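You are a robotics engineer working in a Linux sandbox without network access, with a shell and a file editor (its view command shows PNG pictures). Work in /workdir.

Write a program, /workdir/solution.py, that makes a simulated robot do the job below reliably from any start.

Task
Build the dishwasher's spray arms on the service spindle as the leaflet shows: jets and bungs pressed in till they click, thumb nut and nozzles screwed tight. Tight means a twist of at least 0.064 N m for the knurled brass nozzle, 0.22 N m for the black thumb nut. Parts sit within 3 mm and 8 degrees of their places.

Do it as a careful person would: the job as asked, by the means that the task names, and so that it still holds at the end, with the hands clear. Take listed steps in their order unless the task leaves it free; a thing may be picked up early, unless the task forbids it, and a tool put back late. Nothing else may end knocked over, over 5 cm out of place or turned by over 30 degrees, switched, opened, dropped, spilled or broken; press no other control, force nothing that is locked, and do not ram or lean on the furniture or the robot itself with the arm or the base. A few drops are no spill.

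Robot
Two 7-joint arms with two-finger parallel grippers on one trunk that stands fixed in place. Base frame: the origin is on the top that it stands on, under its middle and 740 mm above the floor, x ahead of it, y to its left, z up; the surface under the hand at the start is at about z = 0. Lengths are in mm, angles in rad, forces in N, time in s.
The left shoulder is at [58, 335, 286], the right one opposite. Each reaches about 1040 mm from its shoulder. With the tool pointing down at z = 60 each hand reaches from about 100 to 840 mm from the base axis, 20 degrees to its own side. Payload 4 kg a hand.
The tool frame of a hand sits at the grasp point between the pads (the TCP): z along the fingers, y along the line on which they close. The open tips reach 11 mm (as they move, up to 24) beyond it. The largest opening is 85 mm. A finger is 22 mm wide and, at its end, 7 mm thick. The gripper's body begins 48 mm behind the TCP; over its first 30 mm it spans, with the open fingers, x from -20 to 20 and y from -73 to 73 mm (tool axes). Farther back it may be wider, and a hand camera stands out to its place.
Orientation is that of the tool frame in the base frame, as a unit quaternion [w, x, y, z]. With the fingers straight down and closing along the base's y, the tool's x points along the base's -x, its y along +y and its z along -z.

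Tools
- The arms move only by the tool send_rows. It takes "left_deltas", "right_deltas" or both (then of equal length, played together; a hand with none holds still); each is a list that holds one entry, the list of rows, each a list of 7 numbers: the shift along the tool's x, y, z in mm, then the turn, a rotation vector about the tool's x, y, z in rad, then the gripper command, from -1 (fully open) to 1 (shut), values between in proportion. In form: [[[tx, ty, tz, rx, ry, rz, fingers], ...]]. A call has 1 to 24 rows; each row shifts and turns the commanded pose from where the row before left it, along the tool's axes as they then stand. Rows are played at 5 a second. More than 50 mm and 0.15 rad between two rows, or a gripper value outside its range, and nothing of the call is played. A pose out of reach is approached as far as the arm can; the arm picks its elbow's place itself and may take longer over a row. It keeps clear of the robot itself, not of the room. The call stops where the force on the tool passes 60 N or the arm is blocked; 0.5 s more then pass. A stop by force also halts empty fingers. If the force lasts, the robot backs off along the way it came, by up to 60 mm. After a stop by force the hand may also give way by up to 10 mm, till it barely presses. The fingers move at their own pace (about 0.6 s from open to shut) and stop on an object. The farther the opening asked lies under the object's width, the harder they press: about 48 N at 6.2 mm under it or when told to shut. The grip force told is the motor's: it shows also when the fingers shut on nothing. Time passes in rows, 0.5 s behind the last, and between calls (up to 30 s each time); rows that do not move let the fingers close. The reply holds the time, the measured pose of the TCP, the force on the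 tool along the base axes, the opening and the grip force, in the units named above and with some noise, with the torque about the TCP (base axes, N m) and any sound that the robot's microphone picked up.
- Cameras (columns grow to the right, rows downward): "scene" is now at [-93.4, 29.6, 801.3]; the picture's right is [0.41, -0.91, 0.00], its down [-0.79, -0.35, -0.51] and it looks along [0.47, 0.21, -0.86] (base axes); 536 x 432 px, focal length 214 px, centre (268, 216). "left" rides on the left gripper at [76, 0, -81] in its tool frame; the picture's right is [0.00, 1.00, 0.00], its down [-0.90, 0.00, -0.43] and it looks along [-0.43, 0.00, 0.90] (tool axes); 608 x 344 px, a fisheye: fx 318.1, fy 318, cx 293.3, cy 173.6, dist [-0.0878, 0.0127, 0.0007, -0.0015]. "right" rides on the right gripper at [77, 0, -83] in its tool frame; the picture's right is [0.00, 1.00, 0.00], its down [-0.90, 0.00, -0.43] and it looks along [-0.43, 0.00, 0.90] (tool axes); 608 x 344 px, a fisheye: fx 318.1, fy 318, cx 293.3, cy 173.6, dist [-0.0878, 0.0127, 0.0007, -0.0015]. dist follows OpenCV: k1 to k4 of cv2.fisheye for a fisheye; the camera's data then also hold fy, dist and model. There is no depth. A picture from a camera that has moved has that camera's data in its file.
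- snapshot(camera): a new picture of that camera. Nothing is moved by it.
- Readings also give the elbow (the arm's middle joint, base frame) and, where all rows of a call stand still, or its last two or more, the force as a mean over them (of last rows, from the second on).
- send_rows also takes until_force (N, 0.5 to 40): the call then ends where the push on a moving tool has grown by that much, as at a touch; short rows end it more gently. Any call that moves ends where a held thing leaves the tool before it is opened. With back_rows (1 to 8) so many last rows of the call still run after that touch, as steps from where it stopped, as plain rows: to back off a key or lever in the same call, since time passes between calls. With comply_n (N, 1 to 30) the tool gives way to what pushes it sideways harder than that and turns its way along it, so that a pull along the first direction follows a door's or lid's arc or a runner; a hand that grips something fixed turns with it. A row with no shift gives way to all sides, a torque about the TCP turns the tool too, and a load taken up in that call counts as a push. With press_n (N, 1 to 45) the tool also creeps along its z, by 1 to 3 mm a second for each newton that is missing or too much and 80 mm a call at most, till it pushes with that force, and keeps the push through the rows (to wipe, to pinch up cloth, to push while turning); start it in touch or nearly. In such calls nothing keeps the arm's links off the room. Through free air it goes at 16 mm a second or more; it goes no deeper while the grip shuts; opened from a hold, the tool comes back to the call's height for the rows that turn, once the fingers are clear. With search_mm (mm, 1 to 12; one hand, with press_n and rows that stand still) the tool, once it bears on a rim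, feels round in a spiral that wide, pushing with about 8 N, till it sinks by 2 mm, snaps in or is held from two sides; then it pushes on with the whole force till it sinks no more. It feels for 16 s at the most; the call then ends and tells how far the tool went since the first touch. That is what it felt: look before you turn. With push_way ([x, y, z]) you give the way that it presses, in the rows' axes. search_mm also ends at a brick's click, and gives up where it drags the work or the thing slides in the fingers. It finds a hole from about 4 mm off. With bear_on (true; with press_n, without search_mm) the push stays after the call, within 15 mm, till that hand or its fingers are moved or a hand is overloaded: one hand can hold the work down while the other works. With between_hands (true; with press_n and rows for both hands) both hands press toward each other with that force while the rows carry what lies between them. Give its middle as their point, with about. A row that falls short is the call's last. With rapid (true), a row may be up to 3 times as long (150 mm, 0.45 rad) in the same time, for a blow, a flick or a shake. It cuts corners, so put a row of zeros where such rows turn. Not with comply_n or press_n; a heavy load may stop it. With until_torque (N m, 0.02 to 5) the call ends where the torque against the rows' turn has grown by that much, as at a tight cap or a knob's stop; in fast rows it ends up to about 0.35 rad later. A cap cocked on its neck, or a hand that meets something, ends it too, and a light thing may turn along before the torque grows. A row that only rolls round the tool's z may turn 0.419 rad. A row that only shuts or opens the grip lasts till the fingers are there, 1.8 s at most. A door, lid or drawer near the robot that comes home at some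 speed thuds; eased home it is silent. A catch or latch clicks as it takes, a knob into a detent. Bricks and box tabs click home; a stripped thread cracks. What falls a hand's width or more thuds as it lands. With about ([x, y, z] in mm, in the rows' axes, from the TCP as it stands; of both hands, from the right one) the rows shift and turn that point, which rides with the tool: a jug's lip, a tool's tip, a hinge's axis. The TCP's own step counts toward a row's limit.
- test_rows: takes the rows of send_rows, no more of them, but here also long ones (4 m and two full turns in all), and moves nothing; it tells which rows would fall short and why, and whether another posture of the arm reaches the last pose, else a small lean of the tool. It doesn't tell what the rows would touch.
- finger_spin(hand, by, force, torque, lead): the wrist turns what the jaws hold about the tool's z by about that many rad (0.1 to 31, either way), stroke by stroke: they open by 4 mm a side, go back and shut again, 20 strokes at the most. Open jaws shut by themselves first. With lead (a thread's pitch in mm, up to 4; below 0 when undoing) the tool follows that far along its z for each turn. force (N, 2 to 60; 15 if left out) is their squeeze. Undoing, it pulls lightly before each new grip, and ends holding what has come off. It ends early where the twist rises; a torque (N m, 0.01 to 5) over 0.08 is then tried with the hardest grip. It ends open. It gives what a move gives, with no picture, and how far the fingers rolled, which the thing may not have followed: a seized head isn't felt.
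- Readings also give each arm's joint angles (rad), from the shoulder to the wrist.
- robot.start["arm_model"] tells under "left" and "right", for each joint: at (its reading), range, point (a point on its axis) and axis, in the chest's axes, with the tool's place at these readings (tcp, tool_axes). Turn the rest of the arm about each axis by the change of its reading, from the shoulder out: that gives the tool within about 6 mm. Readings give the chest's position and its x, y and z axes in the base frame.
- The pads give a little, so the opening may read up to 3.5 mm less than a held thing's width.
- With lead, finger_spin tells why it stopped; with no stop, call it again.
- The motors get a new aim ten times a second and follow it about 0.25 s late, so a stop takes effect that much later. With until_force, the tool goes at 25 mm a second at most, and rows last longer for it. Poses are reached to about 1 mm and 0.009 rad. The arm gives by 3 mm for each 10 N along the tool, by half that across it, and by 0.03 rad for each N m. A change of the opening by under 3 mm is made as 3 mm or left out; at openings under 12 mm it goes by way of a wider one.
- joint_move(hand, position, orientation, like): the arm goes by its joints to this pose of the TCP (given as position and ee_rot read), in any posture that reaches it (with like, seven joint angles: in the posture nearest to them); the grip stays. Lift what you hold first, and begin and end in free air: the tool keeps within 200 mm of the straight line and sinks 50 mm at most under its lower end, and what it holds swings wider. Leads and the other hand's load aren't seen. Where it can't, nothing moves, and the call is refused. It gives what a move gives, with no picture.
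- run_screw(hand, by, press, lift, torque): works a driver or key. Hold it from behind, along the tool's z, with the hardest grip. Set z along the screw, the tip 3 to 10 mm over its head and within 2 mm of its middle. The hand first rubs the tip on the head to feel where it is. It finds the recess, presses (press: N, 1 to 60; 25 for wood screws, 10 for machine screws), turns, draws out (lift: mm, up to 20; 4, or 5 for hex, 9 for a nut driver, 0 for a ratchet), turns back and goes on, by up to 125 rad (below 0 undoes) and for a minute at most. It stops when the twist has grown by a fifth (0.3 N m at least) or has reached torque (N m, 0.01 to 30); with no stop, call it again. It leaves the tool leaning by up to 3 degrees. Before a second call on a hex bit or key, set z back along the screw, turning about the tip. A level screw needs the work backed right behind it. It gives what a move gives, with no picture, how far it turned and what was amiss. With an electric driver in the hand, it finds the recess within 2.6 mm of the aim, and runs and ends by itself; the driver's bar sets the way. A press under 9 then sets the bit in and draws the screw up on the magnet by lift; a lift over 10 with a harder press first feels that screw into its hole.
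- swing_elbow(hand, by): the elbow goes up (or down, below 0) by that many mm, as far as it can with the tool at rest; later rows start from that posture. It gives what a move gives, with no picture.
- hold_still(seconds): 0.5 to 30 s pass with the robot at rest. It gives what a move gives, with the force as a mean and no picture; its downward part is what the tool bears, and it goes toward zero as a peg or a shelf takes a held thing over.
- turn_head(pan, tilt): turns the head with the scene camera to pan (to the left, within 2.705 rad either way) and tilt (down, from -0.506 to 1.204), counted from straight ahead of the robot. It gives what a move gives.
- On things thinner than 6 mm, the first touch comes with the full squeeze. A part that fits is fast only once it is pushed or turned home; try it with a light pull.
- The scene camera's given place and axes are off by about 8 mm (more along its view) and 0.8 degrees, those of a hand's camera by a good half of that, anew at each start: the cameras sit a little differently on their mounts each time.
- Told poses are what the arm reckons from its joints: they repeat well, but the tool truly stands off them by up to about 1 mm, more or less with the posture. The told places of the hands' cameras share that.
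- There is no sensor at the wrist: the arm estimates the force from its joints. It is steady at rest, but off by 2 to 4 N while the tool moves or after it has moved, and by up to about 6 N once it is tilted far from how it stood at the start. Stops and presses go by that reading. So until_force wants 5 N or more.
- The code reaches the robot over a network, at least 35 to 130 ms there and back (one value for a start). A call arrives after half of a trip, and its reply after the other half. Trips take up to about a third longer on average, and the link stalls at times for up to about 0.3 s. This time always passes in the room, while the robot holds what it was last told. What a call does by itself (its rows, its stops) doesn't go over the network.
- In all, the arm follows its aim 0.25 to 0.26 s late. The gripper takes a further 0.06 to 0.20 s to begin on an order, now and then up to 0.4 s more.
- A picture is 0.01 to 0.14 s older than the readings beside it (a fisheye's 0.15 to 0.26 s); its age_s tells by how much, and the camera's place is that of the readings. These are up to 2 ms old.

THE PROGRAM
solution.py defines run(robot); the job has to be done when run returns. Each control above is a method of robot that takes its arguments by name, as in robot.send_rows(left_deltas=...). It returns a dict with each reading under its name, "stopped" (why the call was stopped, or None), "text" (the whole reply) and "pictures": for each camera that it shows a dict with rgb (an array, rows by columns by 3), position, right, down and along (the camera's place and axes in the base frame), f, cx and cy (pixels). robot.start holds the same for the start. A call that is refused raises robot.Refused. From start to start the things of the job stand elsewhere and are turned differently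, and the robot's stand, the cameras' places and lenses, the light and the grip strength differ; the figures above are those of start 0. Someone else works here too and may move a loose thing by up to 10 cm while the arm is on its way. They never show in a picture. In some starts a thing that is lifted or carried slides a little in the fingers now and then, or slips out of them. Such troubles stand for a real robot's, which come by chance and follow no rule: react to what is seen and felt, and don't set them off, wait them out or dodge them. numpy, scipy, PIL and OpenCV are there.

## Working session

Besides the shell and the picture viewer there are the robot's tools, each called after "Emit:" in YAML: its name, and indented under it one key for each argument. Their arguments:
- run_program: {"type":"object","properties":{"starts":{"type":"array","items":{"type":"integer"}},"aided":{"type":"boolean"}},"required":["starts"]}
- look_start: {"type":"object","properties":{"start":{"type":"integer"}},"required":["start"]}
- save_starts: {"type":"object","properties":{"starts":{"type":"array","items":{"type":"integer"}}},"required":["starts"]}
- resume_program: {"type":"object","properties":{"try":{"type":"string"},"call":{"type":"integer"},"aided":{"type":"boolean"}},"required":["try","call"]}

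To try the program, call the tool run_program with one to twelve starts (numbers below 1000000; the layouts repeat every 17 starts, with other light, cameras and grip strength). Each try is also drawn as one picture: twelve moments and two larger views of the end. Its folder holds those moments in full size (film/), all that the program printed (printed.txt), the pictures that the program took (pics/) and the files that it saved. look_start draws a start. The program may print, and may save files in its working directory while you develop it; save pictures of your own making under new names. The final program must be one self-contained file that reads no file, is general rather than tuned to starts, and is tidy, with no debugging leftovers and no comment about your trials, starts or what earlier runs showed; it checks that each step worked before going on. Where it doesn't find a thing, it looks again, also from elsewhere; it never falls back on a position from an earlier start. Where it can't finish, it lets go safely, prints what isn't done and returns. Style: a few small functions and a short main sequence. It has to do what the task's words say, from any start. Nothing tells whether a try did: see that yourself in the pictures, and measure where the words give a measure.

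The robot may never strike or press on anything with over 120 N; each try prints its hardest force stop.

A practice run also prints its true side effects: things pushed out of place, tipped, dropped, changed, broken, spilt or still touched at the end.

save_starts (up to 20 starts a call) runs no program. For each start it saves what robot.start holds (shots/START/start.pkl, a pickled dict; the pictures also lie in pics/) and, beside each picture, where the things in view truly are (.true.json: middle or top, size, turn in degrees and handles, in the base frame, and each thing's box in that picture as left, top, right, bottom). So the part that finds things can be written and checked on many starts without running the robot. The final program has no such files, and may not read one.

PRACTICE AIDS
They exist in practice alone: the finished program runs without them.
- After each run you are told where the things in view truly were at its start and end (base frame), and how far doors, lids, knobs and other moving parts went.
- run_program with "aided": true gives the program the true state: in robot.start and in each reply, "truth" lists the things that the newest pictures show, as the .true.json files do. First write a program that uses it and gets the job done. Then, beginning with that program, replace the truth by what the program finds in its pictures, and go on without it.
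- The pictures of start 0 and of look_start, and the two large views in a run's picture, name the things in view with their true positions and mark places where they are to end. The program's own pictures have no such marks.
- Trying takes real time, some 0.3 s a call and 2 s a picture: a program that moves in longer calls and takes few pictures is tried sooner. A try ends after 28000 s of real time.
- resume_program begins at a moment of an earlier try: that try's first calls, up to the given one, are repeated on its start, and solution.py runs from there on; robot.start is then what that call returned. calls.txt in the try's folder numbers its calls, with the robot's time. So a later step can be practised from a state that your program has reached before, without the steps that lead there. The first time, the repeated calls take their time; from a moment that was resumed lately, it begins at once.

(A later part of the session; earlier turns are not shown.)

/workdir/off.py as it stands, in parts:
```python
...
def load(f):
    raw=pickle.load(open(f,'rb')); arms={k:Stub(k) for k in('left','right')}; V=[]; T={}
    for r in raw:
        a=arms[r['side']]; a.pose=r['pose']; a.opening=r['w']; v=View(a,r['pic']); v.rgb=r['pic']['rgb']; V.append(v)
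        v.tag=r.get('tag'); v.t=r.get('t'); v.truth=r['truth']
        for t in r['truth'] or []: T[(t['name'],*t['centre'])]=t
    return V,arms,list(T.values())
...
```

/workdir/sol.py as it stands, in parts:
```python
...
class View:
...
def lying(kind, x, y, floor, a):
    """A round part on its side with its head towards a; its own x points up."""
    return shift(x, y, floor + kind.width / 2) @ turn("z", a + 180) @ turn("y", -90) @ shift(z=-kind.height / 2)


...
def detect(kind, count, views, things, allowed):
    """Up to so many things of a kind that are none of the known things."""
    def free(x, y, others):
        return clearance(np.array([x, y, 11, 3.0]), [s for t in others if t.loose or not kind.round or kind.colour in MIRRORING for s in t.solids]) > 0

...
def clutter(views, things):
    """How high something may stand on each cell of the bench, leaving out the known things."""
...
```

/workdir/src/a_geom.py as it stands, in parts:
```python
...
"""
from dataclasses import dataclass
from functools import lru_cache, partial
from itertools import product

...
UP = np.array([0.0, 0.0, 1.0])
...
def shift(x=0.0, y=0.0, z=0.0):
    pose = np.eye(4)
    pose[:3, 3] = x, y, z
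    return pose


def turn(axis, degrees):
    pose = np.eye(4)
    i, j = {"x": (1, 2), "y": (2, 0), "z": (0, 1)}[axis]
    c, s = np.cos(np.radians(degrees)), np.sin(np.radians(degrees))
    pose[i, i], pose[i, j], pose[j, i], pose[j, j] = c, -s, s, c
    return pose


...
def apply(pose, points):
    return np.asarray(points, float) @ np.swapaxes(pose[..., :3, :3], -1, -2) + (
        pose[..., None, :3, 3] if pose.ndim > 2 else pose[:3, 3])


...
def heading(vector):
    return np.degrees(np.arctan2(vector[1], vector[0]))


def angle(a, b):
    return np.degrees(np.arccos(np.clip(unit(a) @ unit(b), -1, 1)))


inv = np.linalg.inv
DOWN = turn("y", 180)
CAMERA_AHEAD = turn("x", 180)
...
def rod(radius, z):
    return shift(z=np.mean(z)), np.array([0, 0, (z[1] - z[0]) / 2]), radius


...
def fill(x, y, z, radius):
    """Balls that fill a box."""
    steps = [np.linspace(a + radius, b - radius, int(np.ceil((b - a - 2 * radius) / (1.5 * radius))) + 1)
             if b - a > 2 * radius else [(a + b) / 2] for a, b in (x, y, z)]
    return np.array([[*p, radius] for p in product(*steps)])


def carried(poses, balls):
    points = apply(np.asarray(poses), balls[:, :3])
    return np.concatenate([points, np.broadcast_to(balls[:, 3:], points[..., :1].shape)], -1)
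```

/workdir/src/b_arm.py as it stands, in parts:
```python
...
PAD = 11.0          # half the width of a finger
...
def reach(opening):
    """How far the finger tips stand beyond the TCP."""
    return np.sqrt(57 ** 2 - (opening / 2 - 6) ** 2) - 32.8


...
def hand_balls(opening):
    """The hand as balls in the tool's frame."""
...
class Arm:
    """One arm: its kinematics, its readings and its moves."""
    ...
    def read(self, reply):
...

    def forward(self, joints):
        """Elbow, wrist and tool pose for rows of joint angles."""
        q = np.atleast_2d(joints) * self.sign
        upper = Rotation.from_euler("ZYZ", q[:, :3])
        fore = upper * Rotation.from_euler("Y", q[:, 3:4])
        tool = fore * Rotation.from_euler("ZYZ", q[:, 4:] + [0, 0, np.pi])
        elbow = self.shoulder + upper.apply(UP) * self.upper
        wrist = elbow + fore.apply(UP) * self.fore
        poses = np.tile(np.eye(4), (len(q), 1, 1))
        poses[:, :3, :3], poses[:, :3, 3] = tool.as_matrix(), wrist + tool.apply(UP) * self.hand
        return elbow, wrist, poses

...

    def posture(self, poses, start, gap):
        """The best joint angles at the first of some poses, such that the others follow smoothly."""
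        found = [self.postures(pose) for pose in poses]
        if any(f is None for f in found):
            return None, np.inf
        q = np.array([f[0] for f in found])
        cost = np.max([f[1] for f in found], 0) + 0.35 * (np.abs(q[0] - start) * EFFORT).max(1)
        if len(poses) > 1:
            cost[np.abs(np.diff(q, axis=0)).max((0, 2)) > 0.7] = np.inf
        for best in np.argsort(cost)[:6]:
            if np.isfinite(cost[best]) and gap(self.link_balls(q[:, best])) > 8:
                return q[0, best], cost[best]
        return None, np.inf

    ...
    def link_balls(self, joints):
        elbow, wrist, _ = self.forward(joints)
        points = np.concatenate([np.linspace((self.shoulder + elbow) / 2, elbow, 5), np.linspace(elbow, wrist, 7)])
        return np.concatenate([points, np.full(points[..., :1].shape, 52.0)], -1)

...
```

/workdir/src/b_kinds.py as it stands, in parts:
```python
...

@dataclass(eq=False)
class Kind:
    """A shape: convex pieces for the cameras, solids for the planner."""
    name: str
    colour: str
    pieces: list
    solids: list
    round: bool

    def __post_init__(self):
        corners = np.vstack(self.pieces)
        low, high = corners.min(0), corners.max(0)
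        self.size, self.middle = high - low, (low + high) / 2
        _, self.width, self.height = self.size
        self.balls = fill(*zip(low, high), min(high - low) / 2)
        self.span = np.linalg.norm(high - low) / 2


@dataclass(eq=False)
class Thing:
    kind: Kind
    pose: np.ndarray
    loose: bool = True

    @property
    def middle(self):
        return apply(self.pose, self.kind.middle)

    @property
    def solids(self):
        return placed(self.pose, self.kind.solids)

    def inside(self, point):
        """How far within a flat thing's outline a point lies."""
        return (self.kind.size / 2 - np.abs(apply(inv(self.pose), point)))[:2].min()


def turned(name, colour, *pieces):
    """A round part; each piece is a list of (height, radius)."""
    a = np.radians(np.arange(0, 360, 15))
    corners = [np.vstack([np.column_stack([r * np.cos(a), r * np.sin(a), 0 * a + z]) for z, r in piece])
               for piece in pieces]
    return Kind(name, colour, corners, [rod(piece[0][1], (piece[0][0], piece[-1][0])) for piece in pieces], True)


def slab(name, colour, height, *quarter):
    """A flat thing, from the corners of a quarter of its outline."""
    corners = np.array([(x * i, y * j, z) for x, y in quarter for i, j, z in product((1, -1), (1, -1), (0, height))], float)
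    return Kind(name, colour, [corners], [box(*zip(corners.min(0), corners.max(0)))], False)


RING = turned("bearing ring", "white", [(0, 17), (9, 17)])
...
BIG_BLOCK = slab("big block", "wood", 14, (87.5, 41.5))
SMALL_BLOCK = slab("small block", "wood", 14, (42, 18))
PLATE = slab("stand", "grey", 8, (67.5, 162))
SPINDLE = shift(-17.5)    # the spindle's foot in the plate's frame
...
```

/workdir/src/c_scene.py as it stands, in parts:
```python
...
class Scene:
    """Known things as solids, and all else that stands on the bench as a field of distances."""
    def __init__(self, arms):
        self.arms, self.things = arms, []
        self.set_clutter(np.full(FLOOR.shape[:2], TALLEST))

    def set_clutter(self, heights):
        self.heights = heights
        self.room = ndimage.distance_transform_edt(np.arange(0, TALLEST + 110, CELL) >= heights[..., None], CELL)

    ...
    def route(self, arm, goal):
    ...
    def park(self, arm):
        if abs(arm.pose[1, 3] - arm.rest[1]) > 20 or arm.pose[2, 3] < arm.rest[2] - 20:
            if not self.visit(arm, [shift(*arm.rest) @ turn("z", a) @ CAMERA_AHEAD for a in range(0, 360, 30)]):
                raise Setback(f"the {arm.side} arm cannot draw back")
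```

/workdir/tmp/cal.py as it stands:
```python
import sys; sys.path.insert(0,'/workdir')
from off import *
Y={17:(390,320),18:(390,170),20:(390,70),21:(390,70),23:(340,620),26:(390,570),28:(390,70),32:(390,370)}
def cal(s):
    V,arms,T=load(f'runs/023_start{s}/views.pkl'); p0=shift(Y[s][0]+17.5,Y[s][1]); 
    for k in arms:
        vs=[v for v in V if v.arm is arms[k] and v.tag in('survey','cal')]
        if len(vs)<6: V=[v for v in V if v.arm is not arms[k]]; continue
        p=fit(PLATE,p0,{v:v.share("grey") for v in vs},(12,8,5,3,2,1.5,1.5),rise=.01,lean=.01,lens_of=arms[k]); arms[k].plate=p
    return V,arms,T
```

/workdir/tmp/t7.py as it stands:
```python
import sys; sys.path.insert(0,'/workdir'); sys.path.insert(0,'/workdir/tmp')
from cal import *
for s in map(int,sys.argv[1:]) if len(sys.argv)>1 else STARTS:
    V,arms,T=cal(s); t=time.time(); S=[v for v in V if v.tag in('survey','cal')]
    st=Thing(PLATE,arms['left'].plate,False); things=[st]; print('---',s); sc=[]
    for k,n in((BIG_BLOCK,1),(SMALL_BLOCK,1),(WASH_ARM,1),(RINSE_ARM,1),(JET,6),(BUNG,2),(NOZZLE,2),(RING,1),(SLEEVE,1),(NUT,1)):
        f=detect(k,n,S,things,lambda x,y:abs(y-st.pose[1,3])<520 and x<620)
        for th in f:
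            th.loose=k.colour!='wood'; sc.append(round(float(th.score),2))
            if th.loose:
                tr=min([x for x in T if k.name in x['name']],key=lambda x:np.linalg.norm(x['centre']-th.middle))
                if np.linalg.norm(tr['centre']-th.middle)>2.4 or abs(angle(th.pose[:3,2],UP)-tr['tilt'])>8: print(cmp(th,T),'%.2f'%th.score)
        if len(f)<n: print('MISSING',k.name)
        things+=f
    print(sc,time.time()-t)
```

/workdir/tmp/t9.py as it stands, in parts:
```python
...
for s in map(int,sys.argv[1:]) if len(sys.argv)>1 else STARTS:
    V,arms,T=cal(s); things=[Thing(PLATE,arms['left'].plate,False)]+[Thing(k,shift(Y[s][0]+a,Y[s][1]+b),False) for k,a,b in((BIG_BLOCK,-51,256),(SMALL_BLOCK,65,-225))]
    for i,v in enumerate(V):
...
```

View /workdir/tmp/m.png

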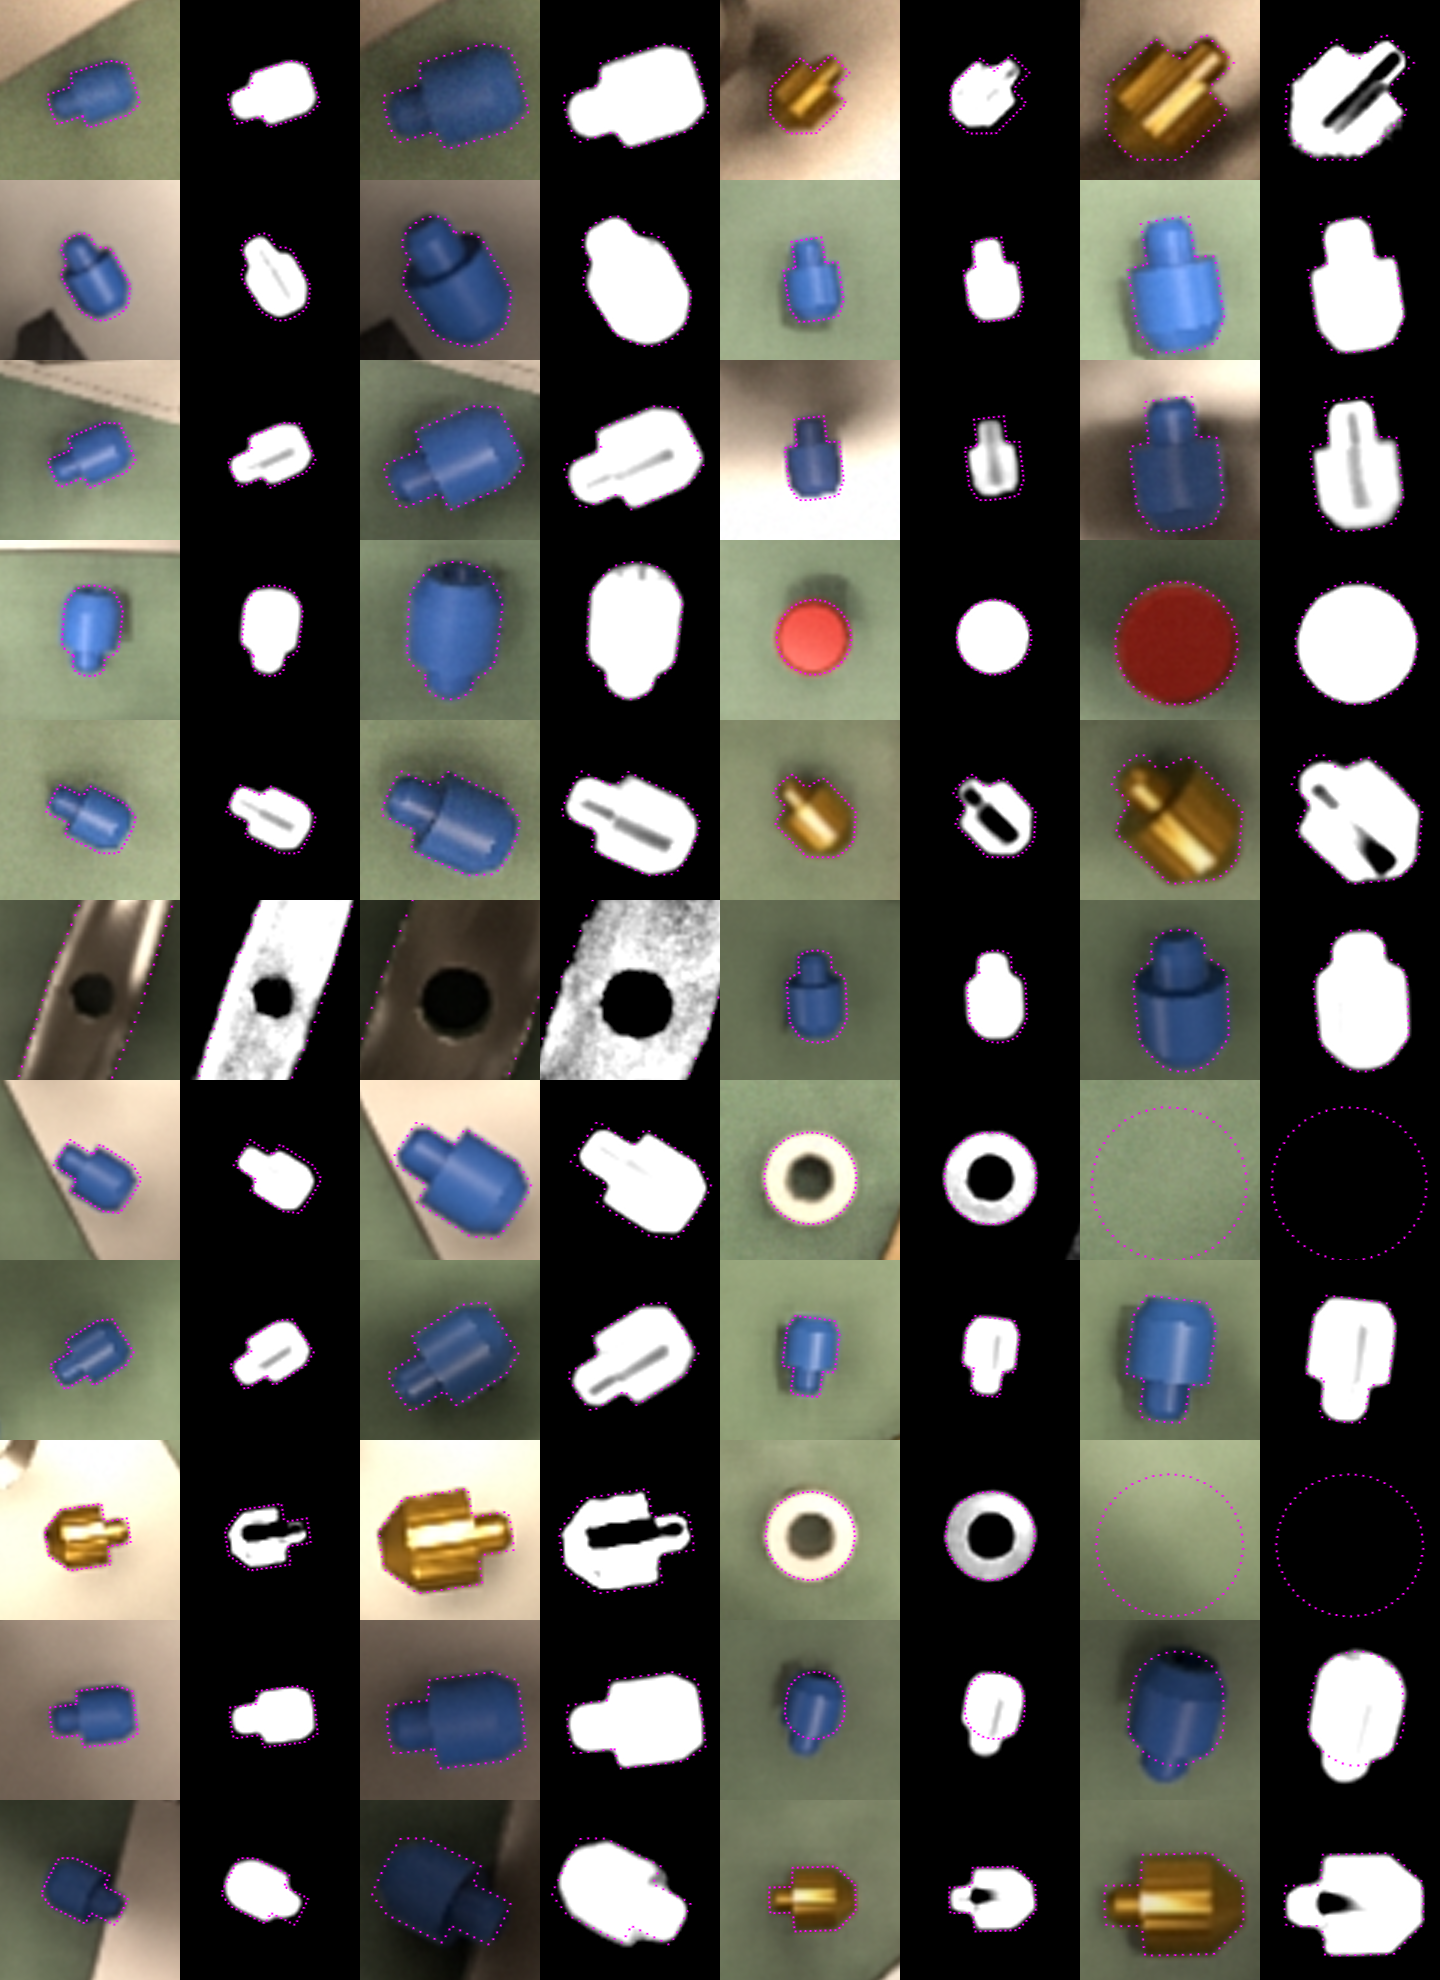

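```bash
cd /workdir && cat ex1.py | head -80; grep -h -i -o "search[^\n]\{0,300\}\|feel[^\n]\{0,260\}\|felt[^\n]\{0,200\}\|it sank[^\n]\{0,200\}\|stopped: [^\n]\{0,200\}" runs/0[01]*/printed.txt runs/020*/printed.txt | sort | uniq -c | sort -rn | head -30; echo; cat runs/020_start1/printed.txt | cut -c1-420 | head -60
```

```text
import sys,pickle; sys.path.insert(0,'/workdir')
from core import *
np.set_printoptions(precision=2,suppress=True,linewidth=150)
def extra(o):
    return ' | '.join(l for l in o['text'].split('\n') if not l.startswith(('left_','right_','chest','head','time')) and 'joints allow' not in l).replace('the force on the tool changed by as much as was asked; the commanded pose now lies on the row\'s line, as far along as the tool got','FORCE')
def rep(A,tag):
    o=A.reply; print('%6.1f'%o['time'],tag,A.pose[:3,3],'F',A.force,'M',np.array(o[A.side+'_wrist_torque']),'w',A.opening,o[A.side+'_grasp_force'],'STOP' if o['stopped'] else '','|',extra(o))
def snap(A,name):
    o=A.robot.snapshot(camera=A.side); pickle.dump(dict(pic=o['pictures'][A.side],p=A.pose[:3,3],R=A.pose[:3,:3],truth=o.get('truth'),w=A.opening),open(name+'.pkl','wb')); return o
def truth(A,name,word,near=None):
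    o=snap(A,name)
    for t in o.get('truth',[]):
        if word in t['name'] and (near is None or np.linalg.norm(np.array(t['centre'])[:2]-near[:2])<25): print('   truth',t['name'],t['centre'],t['yaw'],t['tilt'],t['foot_top_z'])
def transit(A,poses,z=190):
    p=poses[0]
    if A.pose[2,3]<z-5: A.nudge([0,0,z-A.pose[2,3]],40)
    top=shift(z=max(0,z-p[2,3]))@p
    q,c=A.posture([top]+poses,[],A.joints)
    if q is None: raise Exception('no ik')
    t=A.reply['time']; q0=A.joints; A.jump(top,q); print('   jump %.1fs'%(A.reply['time']-t),'dq',q-q0,'err',A.joints-q); q1=A.joints
    ok=A.glide(p,40); print('   glide',ok,A.joints-q1,(A.pose-p)[:3,3])
def best(A,cands):
    cs=[A.posture([shift(z=max(0,190-c[2,3]))@c,shift(z=30)@c,c],[],A.joints)[1] for c in cands]; return int(np.argmin(cs))
def pick(A,T,w,open_=14):
    transit(A,[shift(z=40)@T,T]); A.fingers(w+open_); A.glide(T,10); rep(A,'at grasp'); A.fingers(0); rep(A,'closed'); A.nudge([0,0,40],20); rep(A,'lifted')
def side_grip(phi,r,sB,w):
    c,s=np.cos(np.radians(phi)),np.sin(np.radians(phi))
    return shift(-(r-1)+11*c,0,sB+11*s)@turn('y',phi)@DOWN@shift(z=-reach(w))
def top_grip(z,w,x=0): return shift(x,0,z)@DOWN@shift(z=-reach(w))
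def lying(x,y,z,yaw,L):
    h=-np.array([np.cos(np.radians(yaw)),np.sin(np.radians(yaw)),0])
    return frame(np.array([x,y,z])-h*L/2,np.array([UP,np.cross(h,UP),h]).T)
S=shift(390,169.5,0)
def steps(A,n,dz,tag):
    for i in range(n): A.send([[*(A.pose[:3,:3].T@[0,0,dz]),0,0,0],np.zeros(6),np.zeros(6)]); rep(A,tag)
def route(A,top,q):
    n=int(np.ceil(np.abs(q-A.joints).max()/.7)); path=np.linspace(A.joints,q,n+1); e,w,P=A.forward(path); P[-1]=top
    lift=max(0,185-P[:,2,3].min())
    if lift>25: print('LOW PATH',P[:,:3,3])
    if np.abs(q-A.joints)[:6].max()<1.0: A.jump(top,q); return
    for i in range(1,n+1): A.jump(P[i] if i==n else shift(z=max(0,200-P[i][2,3]))@P[i],path[i])
def transit(A,poses,z=190):
    p=poses[0]
    if A.pose[2,3]<z-5: A.nudge([0,0,z-A.pose[2,3]],40)
    top=shift(z=max(0,z-p[2,3]))@p
    q,c=A.posture([top]+poses,[],A.joints)
    if q is None: raise Exception('no ik')
    route(A,top,q); ok=A.glide(p,40)
    if not ok: print('   glide',ok,(A.pose-p)[:3,3],extra(A.reply))
def spin(A,**k):
    A.read(A.robot.finger_spin(hand=A.side,**k)); rep(A,'spin %s'%k); A.asked=A.opening
     15 stopped: the twist at the wrist rose to the torque asked for
      1 search [380.5 265.9  75.9] F [0.2 0.5 2.4] M [-0.4   0.34 -0.12] w 15.9 45.5 STOP | the left tool we
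      1 it sank a

 104.5 off [382.6 267.5  88.1] F [ 0.3 -0.8 -0.3] M [-0.28  0.13  0.14] w 15.9 46.3  | 
 106.1 touch [382.9 267.5  83.8] F [-0.1 -0.8  0.1] M [-0.37  0.15  0.08] w 15.9 46.0 STOP | stopped in row 5 (left hand): FORCE
   truth blue jet [393.0, 284.0, 70.0] -120.0 0 [59.0, 82.0]
 110.3 search [380.5 265.9  75.9] F [0.2 0.5 2.4] M [-0.4   0.34 -0.12] w 15.9 45.5 STOP | the left tool went since the first touch: [-2.3, -1.4, -7.7] | stopped in row 3 (left hand): it sank and bears again, or is held from two sides; the commanded pose is now the measured one
   truth blue jet [390.0, 284.0, 64.0] -119.0 1 [52.0, 75.0]
 111.6 after [380.4 265.9  75.9] F [0.1 1.1 2.4] M [-0.39  0.33 -0.1 ] w 15.9 45.5  | 
 114.2 press [380.4 265.7  75.2] F [-5.5 -3.9 38.5] M [-0.68  0.22 -0.02] w 15.9 46.0  | 
   truth blue jet [390.0, 284.0, 63.0] -119.0 2 [51.0, 75.0]
 115.4 after [380.4 265.7  75.1] F [-5.1 -4.5 38.3] M [-0.48  0.3   0.18] w 15.9 45.6  | 
```

```bash
cd /workdir && for r in 012 013 014 015 016 017 018; do echo == $r; grep -i "sank\|rolled\|twist\|snap\|touch\|felt" runs/${r}_start1/printed.txt | cut -c1-330 | head -12; done; cat runs/020_start1/solution.py | head -60
```

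```text
== 012
 258.0 spin {'by': 6.28, 'force': 15, 'lead': 1.5, 'torque': 0.3} [390.2 169.7 137.7] F [ 0.   0.2 -1.7] M [0.1  0.05 0.02] w 48.8 0.0  | fingers rolled: 6.283 | strokes: 3
 290.2 spin {'by': 6.28, 'force': 15, 'lead': 1.5, 'torque': 0.3} [390.3 169.9 137.2] F [ 0.2  1.5 -1.2] M [-0.19 -0.13  0.12] w 48.8 0.1  | fingers rolled: 6.283 | strokes: 3
 352.3 spin {'by': 12.56, 'force': 15, 'lead': 1.5, 'torque': 0.3} [390.3 169.2 134.6] F [-0.1 -0.4 -0.9] M [ 0.02 -0.03  0.03] w 48.8 0.1  | fingers rolled: 12.566 | strokes: 5
== 013
 421.9 spin {'by': 12.56, 'force': 15, 'lead': 1.5, 'torque': 0.3} [390.3 169.6 131.6] F [-0.6 -0.6 -1.5] M [ 0.09 -0.2   0.13] w 48.8 0.1 STOP | fingers rolled: 11.956 | strokes: 6 | stopped: the twist at the wrist rose to the torque asked for
fingers rolled: 11.956
stopped: the twist at the wrist rose to the torque asked for
 433.7 spin {'by': 1.5, 'force': 15, 'lead': 1.5, 'torque': 0.3} [390.3 169.8 131.3] F [-0.4  0.7  0. ] M [-0.05  0.01  0.17] w 48.8 0.0 STOP | fingers rolled: 0.0 | strokes: 2 | stopped: the twist at the wrist rose to the torque asked for
fingers rolled: 0.0
stopped: the twist at the wrist rose to the torque asked for
== 014
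== 015
== 016
 515.9 spin {'by': 6.28, 'force': 10, 'lead': 1.0, 'torque': 0.1} [307.6 169.1 132.2] F [-1.4  0.2 -1.5] M [-0.13 -0.18  0.2 ] w 28.4 0.0  | fingers rolled: 6.283 | strokes: 4
 547.5 spin {'by': 6.28, 'force': 10, 'lead': 1.0, 'torque': 0.1} [307.5 169.3 131.1] F [-2.3  0.5 -1.1] M [ 0.13 -0.26  0.03] w 28.4 0.0  | fingers rolled: 6.283 | strokes: 4
 585.1 spin {'by': 6.28, 'force': 10, 'lead': 1.0, 'torque': 0.1} [307.5 169.7 131. ] F [-0.1  0.3 -2.7] M [-0.02 -0.02  0.07] w 28.4 0.1 STOP | fingers rolled: 5.707 | strokes: 5 | stopped: the twist at the wrist rose to the torque asked for
== 017
 598.1 spin {'by': 1.5, 'force': 10, 'lead': 1.0, 'torque': 0.1} [307.1 169.3 130.7] F [-1.1 -0.6  0.5] M [ 0.07 -0.14  0.09] w 28.4 0.1 STOP | fingers rolled: 0.035 | strokes: 2 | stopped: the twist at the wrist rose to the torque asked for
 609.1 spin {'by': 1.5, 'force': 10, 'lead': 1.0, 'torque': 0.13} [307.1 169.4 130.6] F [ 0.1  0.2 -1. ] M [-0.02  0.02  0.14] w 28.1 0.1 STOP | fingers rolled: 0.035 | strokes: 2 | stopped: the twist at the wrist rose to the torque asked for
 620.3 spin {'by': 1.5, 'force': 10, 'lead': 1.0, 'torque': 0.16} [307.  169.4 130.5] F [-0.7  0.1 -0.8] M [-0.06 -0.16  0.01] w 28.4 0.1 STOP | fingers rolled: 0.035 | strokes: 2 | stopped: the twist at the wrist rose to the torque asked for
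 630.9 spin {'by': 1.5, 'force': 10, 'lead': 1.0, 'torque': 0.2} [307.1 169.6 130.4] F [-0.6  0.3  0. ] M [ 0.1  -0.05  0.03] w 28.4 0.2 STOP | fingers rolled: 0.035 | strokes: 2 | stopped: the twist at the wrist rose to the torque asked for
 642.4 spin {'by': 1.5, 'force': 10, 'lead': 1.0, 'torque': 0.26} [307.3 169.6 130.4] F [ 0.  -0.9 -0.8] M [0.28 0.07 0.05] w 28.1 0.1 STOP | fingers rolled: 0.035 | strokes: 2 | stopped: the twist at the wrist rose to the torque asked for
 654.3 spin {'by': 1.5, 'force': 10, 'lead': 1.0, 'torque': 0.35} [307.1 169.6 130.4] F [-1.1 -0.9  0.3] M [ 0.19 -0.31  0.07] w 28.4 0.0 STOP | fingers rolled: 0.192 | strokes: 2 | stopped: the twist at the wrist rose to the torque asked for
 663.7 spin {'by': 1.5, 'force': 10, 'lead': 1.0, 'torque': 0.5} [306.9 169.7 130.6] F [ 0.5 -0.5 -0.3] M [0.24 0.27 0.06] w 28.4 0.0  | fingers rolled: 1.501 | strokes: 2
 685.8 spin {'by': 1.5, 'force': 15, 'lead': 1.5, 'torque': 0.3} [390.2 169.7 129.4] F [ 0.3 -1.2 -0.3] M [0.25 0.31 0.08] w 49.6 0.1 STOP | fingers rolled: 0.017 | strokes: 2 | stopped: the twist at the wrist rose to the torque asked for
 697.6 spin {'by': 1.5, 'force': 15, 'lead': 1.5, 'torque': 0.4} [390.4 169.7 128.9] F [-0.7 -1.1 -0.6] M [ 0.2  -0.09  0.06] w 48.4 0.1 STOP | fingers rolled: 0.017 | strokes: 2 | stopped: the twist at the wrist rose to the torque asked for
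 709.5 spin {'by': 1.5, 'force': 15, 'lead': 1.5, 'torque': 0.5} [390.4 169.4 128.4] F [-1.1 -1.3 -1.3] M [ 0.3  -0.34  0.09] w 48.8 0.0 STOP | fingers rolled: 0.017 | strokes: 2 | stopped: the twist at the wrist rose to the torque asked for
 721.3 spin {'by': 1.5, 'force': 15, 'lead': 1.5, 'torque': 0.65} [391.2 169.5 128.4] F [-1.5 -0.6 -0.6] M [ 0.17 -0.39  0.15] w 48.8 0.0 STOP | fingers rolled: 0.017 | strokes: 2 | stopped: the twist at the wrist rose to the torque asked for
 744.1 spin {'by': 1.5, 'force': 15, 'lead': 1.5, 'torque': 0.8} [390.1 169.4 128.8] F [-0.2 -1.6 -1. ] M [0.33 0.13 0.13] w 48.8 0.1  | fingers rolled: 1.501 | strokes: 3
== 018
import sys,time; sys.path.insert(0,'/workdir')
from ex1 import *
N=np.array([390,283])
def run(robot):
    R=Arm(robot,'left'); R.asked=0
    R.nudge([2.2,2.0,0]); rep(R,'off')
    R.nudge([0,0,-9],2,until_force=6); rep(R,'touch'); truth(R,'a','jet',N)
    way=(R.pose[:3,:3].T@[0,0,-1]).tolist()
    R.send(np.zeros((3,6)),press_n=40,search_mm=5,push_way=way); rep(R,'search'); truth(R,'b','jet',N)
    R.send(np.zeros((3,6))); rep(R,'after')
    R.send(np.zeros((10,6)),press_n=40,push_way=way); rep(R,'press'); truth(R,'b','jet',N)
    R.send(np.zeros((3,6))); rep(R,'after')
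```

```bash
cd /workdir
python3 - <<'E'
p='src/b_kinds.py'; s=open(p).read()
s=s.replace('''    round: bool

''','''    round: bool
    hold: float = 0     # how far above its foot the finger tips take it

''')
s=s.replace('''@dataclass(eq=False)
class Thing:
    kind: Kind
    pose: np.ndarray
    loose: bool = True
''','''@dataclass(eq=False)
class Thing:
    kind: Kind
    pose: np.ndarray
    loose: bool = True
    views: tuple = ()   # the pictures taken since it came to lie here
''')
s=s.replace('def turned(name, colour, *pieces):','def turned(name, colour, hold, *pieces):')
s=s.replace('''    return Kind(name, colour, corners, [rod(piece[0][1], (piece[0][0], piece[-1][0])) for piece in pieces], True)''','''    solids = [rod(max(r for _, r in piece), (piece[0][0], piece[-1][0])) for piece in pieces]
    return Kind(name, colour, corners, solids, True, hold)''')
s=s.replace('def slab(name, colour, height, *quarter):','def slab(name, colour, height, *quarter, hold=0):').replace('corners.max(0)))], False)','corners.max(0)))], False, hold)')
a=s.index('RING = '); b=s.index('BIG_BLOCK')
s=s[:a]+'''RING = turned("bearing ring", "white", 1.5, [(0, 17), (9, 17)])
SLEEVE = turned("spacer sleeve", "white", 12, [(0, 12.5), (30, 12.5)])
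NUT = turned("thumb nut", "black", 4, [(0, 17), (18, 17)])
JET = turned("jet", "blue", 9.5, [(0, 3), (1.5, 4.4), (8, 4.4)], [(8, 8), (19.3, 8), (23.4, 6)])
BUNG = turned("bung", "red", 10.5, [(0, 5), (1.5, 6.4), (9, 6.4)], [(9, 10.5), (22, 10.5)])
NOZZLE = turned("nozzle", "brass", 9, [(0, 2.6), (1.2, 3.8), (7, 3.8)], [(7, 9.4), (19.5, 9.4), (25, 4)])
WASH_ARM = slab("wash arm", "grey", 22, (0, 20.5), (157, 14), (162, 10), hold=4)
RINSE_ARM = slab("rinse arm", "grey", 14, (0, 13.5), (96, 9.8), (100, 6), hold=1.5)
'''+s[b:]
s+='''

@dataclass
class Seat:
    """A part's place on the spindle, with the heights that its foot passes on the way there."""
    kind: Kind
    rim: float          # it meets the spindle or its hole
    rest: float         # it sinks no farther by itself
    home: float         # it is pressed or screwed home
    x: float = 0
    y: float = 0
    heading: float = 0
    lead: float = 0     # of its thread
    twist: float = 0    # N m to tighten it with, well above what counts as tight
    part: Thing = None

    def pose(self, stand, height):
        return stand.pose @ SPINDLE @ shift(self.x, self.y, height) @ turn("z", self.heading)


def leaflet():
    return [Seat(RING, 118, 28, 28),
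            Seat(WASH_ARM, 118, 37, 37, heading=90),
            *[Seat(JET, 59, 52, 51, y=y) for y in (45, -45, 80, -80, 113, -113)],
            *[Seat(BUNG, 59, 56, 50, y=y) for y in (146, -146)],
            Seat(SLEEVE, 118, 59, 59),
            Seat(RINSE_ARM, 118, 89, 89),
            Seat(NUT, 118, 112, 103, lead=1.5, twist=0.4),
            *[Seat(NOZZLE, 103, 99, 96, x=x, lead=1, twist=0.15) for x in (83, -83)]]
'''
open(p,'w').write(s)
E
cat > src/f_plan.py <<'E'


# ---------------------------------------------------------------- planning

TRAVEL = 155    # the height of the finger tips on their way from one place to the next
HOVER = 45      # how far above a grip the hand looks at the thing
SKIM = 1.3      # the finger tips' distance from what a thing lies on


@dataclass
class Grip:
    pose: np.ndarray    # of the tool in the thing's frame
    width: float
    cost: float = 0
    neat: bool = True   # the thing is not expected to turn as the fingers close


@dataclass
class Descent:
    """How an arm brings its hand straight down to a pose."""
    arm: Arm
    pose: np.ndarray
    top: np.ndarray
    joints: np.ndarray
    opening: float
    cost: float


def cheapest(options):
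    return min(filter(None, options), key=lambda option: option.cost, default=None)


def pinch(width, tilt, x, z):
    """The tool leaning by tilt from z towards x, with the lower corner of the finger tips at (x, z)."""
    return shift(x, 0, z) @ turn("y", tilt) @ DOWN @ shift(PAD, 0, -reach(width))


def aliases(kind, pose):
    """The poses in which a thing looks the same."""
    if abs(pose[2, 2]) > 0.7:
        return [pose @ turn("z", a) for a in range(0, 360, 15 if kind.round else 180)]
    return [pose] if len(kind.pieces) > 1 else [pose, pose @ shift(z=kind.height) @ turn("x", 180)]


def building_grips(kind, pose):
    """Grips that leave a part's foot free."""
    width, flip = kind.width, turn("z", 180)
    if not kind.round:
        return [Grip(pinch(width, tilt, x + PAD, kind.hold), width, abs(x) / 60 + abs(tilt) / 40)
                for tilt, x in product((0, 20, 35), (-70, -40, -25, 25, 40, 70))]
    if pose[2, 2] > 0.7:
        return [Grip(pinch(width, 0, PAD, kind.hold), width)] + [
            Grip(pinch(width, tilt, x, kind.hold) @ side, width, tilt / 50)
            for (tilt, x), side in product(((18, 7), (32, 4), (45, 3)), (np.eye(4), flip))]
    if pose[2, 2] > -0.7:
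        return [Grip(pinch(width, tilt, 2 * PAD * np.cos(np.radians(tilt)) - width / 2 + SKIM, z), width)
                for tilt, z in ((58, 5.5), (65, 5.5), (69, 8.5), (74, 8.5), (80, 8.5))]
    return []


def moving_grips(kind, pose):
    """Grips that only serve to take a thing somewhere else."""
    sides = np.eye(4), turn("z", 180)
    if pose[2, 2] < -0.7:
        return [Grip(pinch(kind.width, 135, SKIM - kind.width / 2, kind.height - 17) @ side, kind.width) for side in sides]
    if pose[2, 2] > 0.7:
        return building_grips(kind, pose)
    corners, grips = np.vstack(kind.pieces), []
    for a, (tilt, x), side in product(range(0, 360, 15), ((0, 11), (0, 17), (20, 6), (40, 2)), sides):
        ground = shift(-kind.width / 2, 0, 0.55 * kind.height) @ turn("y", 90) @ turn("z", a)
        across = apply(inv(ground), corners)[:, 1]
        width = np.ptp(across)
        grips.append(Grip(ground @ shift(y=across.min() + width / 2) @ pinch(width, tilt, x, SKIM) @ side, width,
                          tilt / 50 + abs(x - PAD) / 12 + 1.5 * (a % 90 > 0) + 0.7 * (a % 180 > 0), a % 180 == 0))
    return grips


def descent(scene, arm, pose, width, thing=None, cost=0.0):
    """How an arm gets its fingers round something of a width, or None."""
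    gap = partial(scene.gap, skip=thing)
    top = shift(z=max(TRAVEL - apply(pose, UP * reach(width))[2], 60)) @ pose
    way = [top, shift(z=HOVER) @ pose, pose]
    if not np.isfinite(arm.posture(way, arm.joints)[1]):
        return None
    for spare in (14, 7) if width else (0,):
        hand = hand_balls(round(width + spare))
        room = gap(carried([shift(z=h) @ pose for h in (4, 12, 25, 45, 70, 100)], hand))
        if room > (4 if spare > 7 else 1.2) and gap(carried(pose, hand)) > 0.2:
            joints, effort = arm.posture(way, arm.joints, gap)
            cramp = 0.4 * max(5 - room, 0) + 0.4 * (spare == 7)
            return None if joints is None else Descent(arm, pose, top, joints, width + spare, cost + effort + cramp)
    return None


def descent_to(scene, arm, grip, kind, pose, thing=None):
    """The best descent that puts a grip on a thing at a pose."""
    return cheapest(descent(scene, arm, alias @ grip.pose, grip.width, thing, grip.cost) for alias in aliases(kind, pose))


@dataclass
class Carry:
    thing: Thing
    grip: Grip
    take: Descent
    leave: Descent

    @property
    def cost(self):
        return self.take.cost + self.leave.cost + 0.7 * self.take.arm.parked


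def plan_building(scene, seat, things):
    """The best way to take one of some things straight to a seat, or None."""
    leaves, carries = {}, []
    for arm, thing in product(scene.ready, things):
        for grip in building_grips(thing.kind, thing.pose):
            take = descent_to(scene, arm, grip, thing.kind, thing.pose, thing)
            key = arm, grip.pose.tobytes()
            if take and key not in leaves:
                leaves[key] = descent_to(scene, arm, grip, seat.kind, seat.pose(scene.stand, seat.rest), thing)
            if take and leaves[key]:
                carries.append(Carry(thing, grip, take, leaves[key]))
    return cheapest(carries)


def free_poses(scene, arm, thing):
    """For one roomy place on the bench after another, the poses in which a thing could be left there."""
    kind, y = thing.kind, scene.stand.middle[1]
    x_half, y_half = np.array([kind.span, kind.span if kind.round else kind.width / 2]) + 36
    footprint = fill((-x_half, x_half), (-y_half, y_half), (3, 19), 8)
    places = np.array([(x, y + dy, 0) for x in range(180, 521, 30) for dy in range(-420, 421, 30)])
    effort = (np.abs(np.linalg.norm((places - arm.shoulder)[:, :2], axis=1) - 430)
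              + 0.4 * np.linalg.norm(places - thing.middle, axis=1))
    for place in places[effort.argsort()]:
        grounds = [shift(*place) @ turn("z", a) for a in range(0, 360, 30)]
        grounds = [g for g in grounds if scene.gap(carried(g, footprint), thing) > 2]
        if grounds:
            yield [g if thing.pose[2, 2] > 0.7 else g @ lying(kind, 0, 0, 0, 0) for g in grounds]


def plan_leaving(scene, arm, thing, grip, takers):
    """The best descent that leaves a thing on the free bench, where one of some arms can take it up for building."""
    for poses in islice(free_poses(scene, arm, thing), 0, 60, 3):
        options = []
        for pose in poses[::1 if abs(poses[0][2, 2]) < 0.7 or not thing.kind.round else len(poses)]:
            leave = descent_to(scene, arm, grip, thing.kind, pose, thing)
            take = leave and cheapest(descent_to(scene, taker, g, thing.kind, pose, thing)
                                      for taker in takers for g in building_grips(thing.kind, pose)[2:4])
            if take:
                leave.cost += take.cost
                options.append(leave)
        if options:
            return cheapest(options)
    return None


def plan_moving(scene, thing, takers):
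    """A way to move a thing to where it is easier to take, or None."""
    takes = [(descent_to(scene, arm, grip, thing.kind, thing.pose, thing), grip)
             for arm, grip in product(scene.ready, moving_grips(thing.kind, thing.pose))]
    for take, grip in sorted((pair for pair in takes if pair[0]), key=lambda pair: pair[0].cost + 0.7 * pair[0].arm.parked)[:4]:
        leave = plan_leaving(scene, take.arm, thing, grip, takers)
        if leave:
            return Carry(thing, grip, take, leave)
    return None
E
python3 - <<'E'
p='/workdir/src/a_geom.py'; s=open(p).read()
s=s.replace('from itertools import product','from itertools import islice, product').replace('from dataclasses','import re\nimport time\nfrom dataclasses')
open(p,'w').write(s)
p='/workdir/src/b_arm.py'; s=open(p).read()
s=s.replace('def posture(self, poses, start, gap):','def posture(self, poses, start, gap=None):').replace('and gap(self.link_balls(q[:, best])) > 8:','and (gap is None or gap(self.link_balls(q[:, best])) > 8):')
s=s.replace('''    def forward(self, joints):''','''    @property
    def parked(self):
        return abs(self.pose[1, 3] - self.rest[1]) < 20 and self.pose[2, 3] > self.rest[2] - 20

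    def forward(self, joints):''')
open(p,'w').write(s)
p='/workdir/src/c_scene.py'; s=open(p).read()
s=s.replace("if abs(arm.pose[1, 3] - arm.rest[1]) > 20 or arm.pose[2, 3] < arm.rest[2] - 20:","if not arm.parked:")
s=s.replace("self.arms, self.things = arms, []","self.arms, self.ready, self.things, self.stand = arms, [], [], None")
open(p,'w').write(s)
E
cat > tmp/p1.py <<'E'
# offline planner test on surveyed layouts
import sys; sys.path.insert(0,'/workdir'); sys.path.insert(0,'/workdir/tmp')
from cal import *
class R: start=pickle.load(open('shots/0/start.pkl','rb'))
def mk(s):
    f=f'tmp/scene{s}.pkl'
    if not os.path.exists(f):
        V,arms,T=cal(s); S=[v for v in V if v.tag in('survey','cal')]
        st=Thing(PLATE,arms['left'].plate,False); things=[st]
        for k,n in((BIG_BLOCK,1),(SMALL_BLOCK,1),(WASH_ARM,1),(RINSE_ARM,1),(JET,6),(BUNG,2),(NOZZLE,2),(RING,1),(SLEEVE,1),(NUT,1)):
            fo=detect(k,n,S,things,lambda x,y:abs(y-st.pose[1,3])<520 and x<620)
            for th in fo: th.loose=k.colour!='wood'
            things+=fo
        pickle.dump(([(t.kind.name,t.pose,t.loose) for t in things],clutter(S,things)),open(f,'wb'))
    th,H=pickle.load(open(f,'rb')); K={k.name:k for k in(PLATE,BIG_BLOCK,SMALL_BLOCK,WASH_ARM,RINSE_ARM,JET,BUNG,NOZZLE,RING,SLEEVE,NUT)}
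    arms=[Arm(R,'left'),Arm(R,'right')]; sc=Scene(arms); sc.things=[Thing(K[n],p,l) for n,p,l in th]; sc.stand=sc.things[0]; sc.set_clutter(H)
    sc.ready=arms if sc.stand.middle[1]<400 else arms[:1]
    for a in arms: park(sc,a)
    return sc
def park(sc,a):
    best=min((a.posture([shift(*a.rest)@turn('z',t)@CAMERA_AHEAD],a.joints) for t in range(0,360,30)),key=lambda x:x[1]); setq(a,best[0])
def setq(a,q): a.joints=q; a.pose=a.forward(q)[2][0]
def go(sc,d):
    for o in sc.arms:
        if o is not d.arm: park(sc,o)
    try: n=len(sc.route(d.arm,d.joints))
    except Setback: n='NOROUTE'
    setq(d.arm,d.joints); return n
def do(sc,c,tag,t):
    a=c.take.arm; n1=go(sc,c.take); a.load,a.grip=c.thing,c.grip.pose; n2=go(sc,c.leave); a.load=None
    print('  %-5s %-13s %-5s at %s tilt %3.0f/%3.0f grip %.1f cost %.1f/%.1f open %.0f/%.0f route %s/%s  %.1fs'%(tag,c.thing.kind.name,a.side,c.thing.middle.round(),angle(c.take.pose[:3,2],-UP),angle(c.leave.pose[:3,2],-UP),c.grip.cost,c.take.cost,c.leave.cost,c.take.opening-c.grip.width,c.leave.opening-c.grip.width,n1,n2,time.time()-t))
    c.thing.pose=c.leave.pose@inv(c.grip.pose)
def play(sc):
    for th in sc.things:
        if th.loose and sc.stand.inside(th.middle)>-5:
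            t=time.time(); c=plan_moving(sc,th,sc.ready)
            if c: do(sc,c,'clear',t)
            else: print('  CANNOT CLEAR',th.kind.name,th.middle-sc.stand.middle,heading(th.pose[:3,2]))
    for seat in leaflet():
        for i in range(3):
            t=time.time(); ths=[x for x in sc.things if x.loose and x.kind is seat.kind]; c=plan_building(sc,seat,ths)
            if c: do(sc,c,'build',t); c.thing.loose=False; c.thing.pose=seat.pose(sc.stand,seat.home); break
            c=next(filter(None,(plan_moving(sc,x,sc.ready) for x in ths)),None)
            if c: do(sc,c,'move',t)
            else: print('  STUCK',seat.kind.name,seat.x,seat.y,[x.middle for x in ths]); break
        else: print('  FAILED',seat.kind.name,seat.x,seat.y)
if __name__=='__main__':
    for s in map(int,sys.argv[1:]): print('---',s,Y[s]); play(mk(s))
E
time python3 tmp/p1.py 18 17
```

```text
--- 18 (390, 170)
  clear jet           left  at [418. 278.  16.] tilt   0/  0 grip 2.2 cost 2.5/2.8 open 14/14 route 3/2  1.8s
  clear jet           left  at [425.  99.  16.] tilt   0/  0 grip 0.0 cost 0.3/1.1 open 14/14 route 2/2  3.3s
  clear jet           left  at [441. 207.  16.] tilt  20/ 20 grip 1.5 cost 2.0/4.8 open 14/7 route 2/3  3.2s
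  build bearing ring  left  at [ 396. -111.    5.] tilt  32/ 32 grip 0.6 cost 1.1/1.2 open 14/14 route 4/2  3.5s
  build wash arm      left  at [210. 135.  11.] tilt  20/ 20 grip 0.9 cost 1.6/1.5 open 14/14 route 2/3  0.7s
  build jet           right at [ 210. -100.    8.] tilt  21/ 69 grip 0.0 cost 0.5/1.6 open 14/14 route 3/3  1.0s
  build jet           right at [302. 235.   8.] tilt  16/ 74 grip 0.0 cost 1.1/0.9 open 14/14 route 3/2  0.8s
  build jet           left  at [450. 530.   8.] tilt  21/ 69 grip 0.0 cost 0.5/0.5 open 14/14 route 3/2  0.5s
  build jet           left  at [294. 332.   8.] tilt  21/ 69 grip 0.0 cost 0.9/1.0 open 14/14 route 2/3  0.5s
  build jet           left  at [510. 560.   8.] tilt  16/ 74 grip 0.0 cost 1.1/1.0 open 14/14 route 3/3  0.5s
  move  jet           left  at [272. 544.   8.] tilt  20/ 20 grip 0.8 cost 1.3/1.9 open 14/14 route 2/2  0.8s
  build jet           left  at [450. 530.   8.] tilt  21/ 69 grip 0.0 cost 0.5/0.7 open 14/14 route 2/3  0.5s
  build bung          left  at [384. 547.  11.] tilt   0/  0 grip 0.0 cost 0.6/0.5 open 14/14 route 3/2  2.5s
  build bung          left  at [188. 376.  11.] tilt  45/ 45 grip 0.9 cost 1.1/1.3 open 14/14 route 2/2  1.8s
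  build spacer sleeve left  at [279. 108.  15.] tilt  18/ 18 grip 0.4 cost 0.5/0.5 open 14/14 route 2/2  3.8s
  build rinse arm     left  at [ 312. -192.    7.] tilt   0/  0 grip 0.4 cost 0.7/0.6 open 14/14 route 2/2  0.6s
  build thumb nut     left  at [318. -42.   9.] tilt   0/  0 grip 0.0 cost 0.2/0.0 open 14/14 route 2/2  3.2s
  build nozzle        left  at [ 386. -222.   10.] tilt  32/ 58 grip 0.0 cost 0.5/0.4 open 14/14 route 2/2  4.1s
  build nozzle        left  at [424. -25.  12.] tilt  18/ 18 grip 0.4 cost 0.9/0.6 open 14/14 route 2/2  3.4s
--- 17 (390, 320)
  clear jet           left  at [443. 381.  16.] tilt   0/  0 grip 0.7 cost 1.0/1.8 open 14/14 route 2/2  1.9s
  clear nozzle        left  at [405. 280.  18.] tilt  20/ 20 grip 1.5 cost 2.0/2.8 open 14/14 route 2/2  2.3s
  build bearing ring  left  at [503. -30.   5.] tilt  32/ 32 grip 0.6 cost 0.9/1.3 open 14/14 route 2/3  2.4s
  build wash arm      right at [244. 311.  11.] tilt   0/  0 grip 0.7 cost 1.3/1.3 open 14/14 route 3/2  0.4s
  build jet           left  at [330. 680.   8.] tilt  21/ 69 grip 0.0 cost 0.2/0.7 open 14/14 route 4/3  0.8s
  build jet           left  at [515. 488.   8.] tilt  21/ 69 grip 0.0 cost 0.5/1.6 open 14/14 route 2/3  0.9s
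  build jet           left  at [247. 658.   8.] tilt  16/ 74 grip 0.0 cost 0.8/1.0 open 14/14 route 3/4  0.8s
  build jet           right at [304. 261.   8.] tilt  10/ 80 grip 0.0 cost 0.6/0.8 open 14/14 route 3/3  0.8s
  build jet           left  at [444. 603.   8.] tilt  21/ 69 grip 0.0 cost 1.0/0.6 open 7/14 route 2/3  0.6s
  move  jet           left  at [323. 358.   8.] tilt  20/ 20 grip 3.0 cost 3.5/4.3 open 14/14 route 3/2  2.3s
  build jet           left  at [300. 680.   8.] tilt  16/ 74 grip 0.0 cost 0.6/0.7 open 14/14 route 2/4  0.5s
  build bung          left  at [472. 542.  11.] tilt   0/  0 grip 0.0 cost 0.6/0.6 open 14/14 route 3/2  2.6s
  build bung          left  at [154. 381.  11.] tilt  45/ 45 grip 0.9 cost 1.1/1.2 open 14/14 route 2/2  1.4s
  build spacer sleeve left  at [318. 128.  15.] tilt   0/  0 grip 0.0 cost 0.5/0.3 open 14/14 route 2/2  3.4s
  build rinse arm     left  at [292.  28.   7.] tilt   0/  0 grip 0.4 cost 0.7/0.4 open 14/14 route 2/2  0.5s
  build thumb nut     left  at [182. 153.   9.] tilt  32/ 32 grip 0.6 cost 0.8/0.9 open 14/14 route 2/2  1.9s
  build nozzle        left  at [240. -40.   9.] tilt  25/ 65 grip 0.0 cost 0.3/0.6 open 14/14 route 2/2  0.6s
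  build nozzle        left  at [302. 189.  10.] tilt  16/ 74 grip 0.0 cost 0.5/0.4 open 14/14 route 2/3  0.7s
real	1m22.010s
user	1m21.693s
sys	0m0.944s
```

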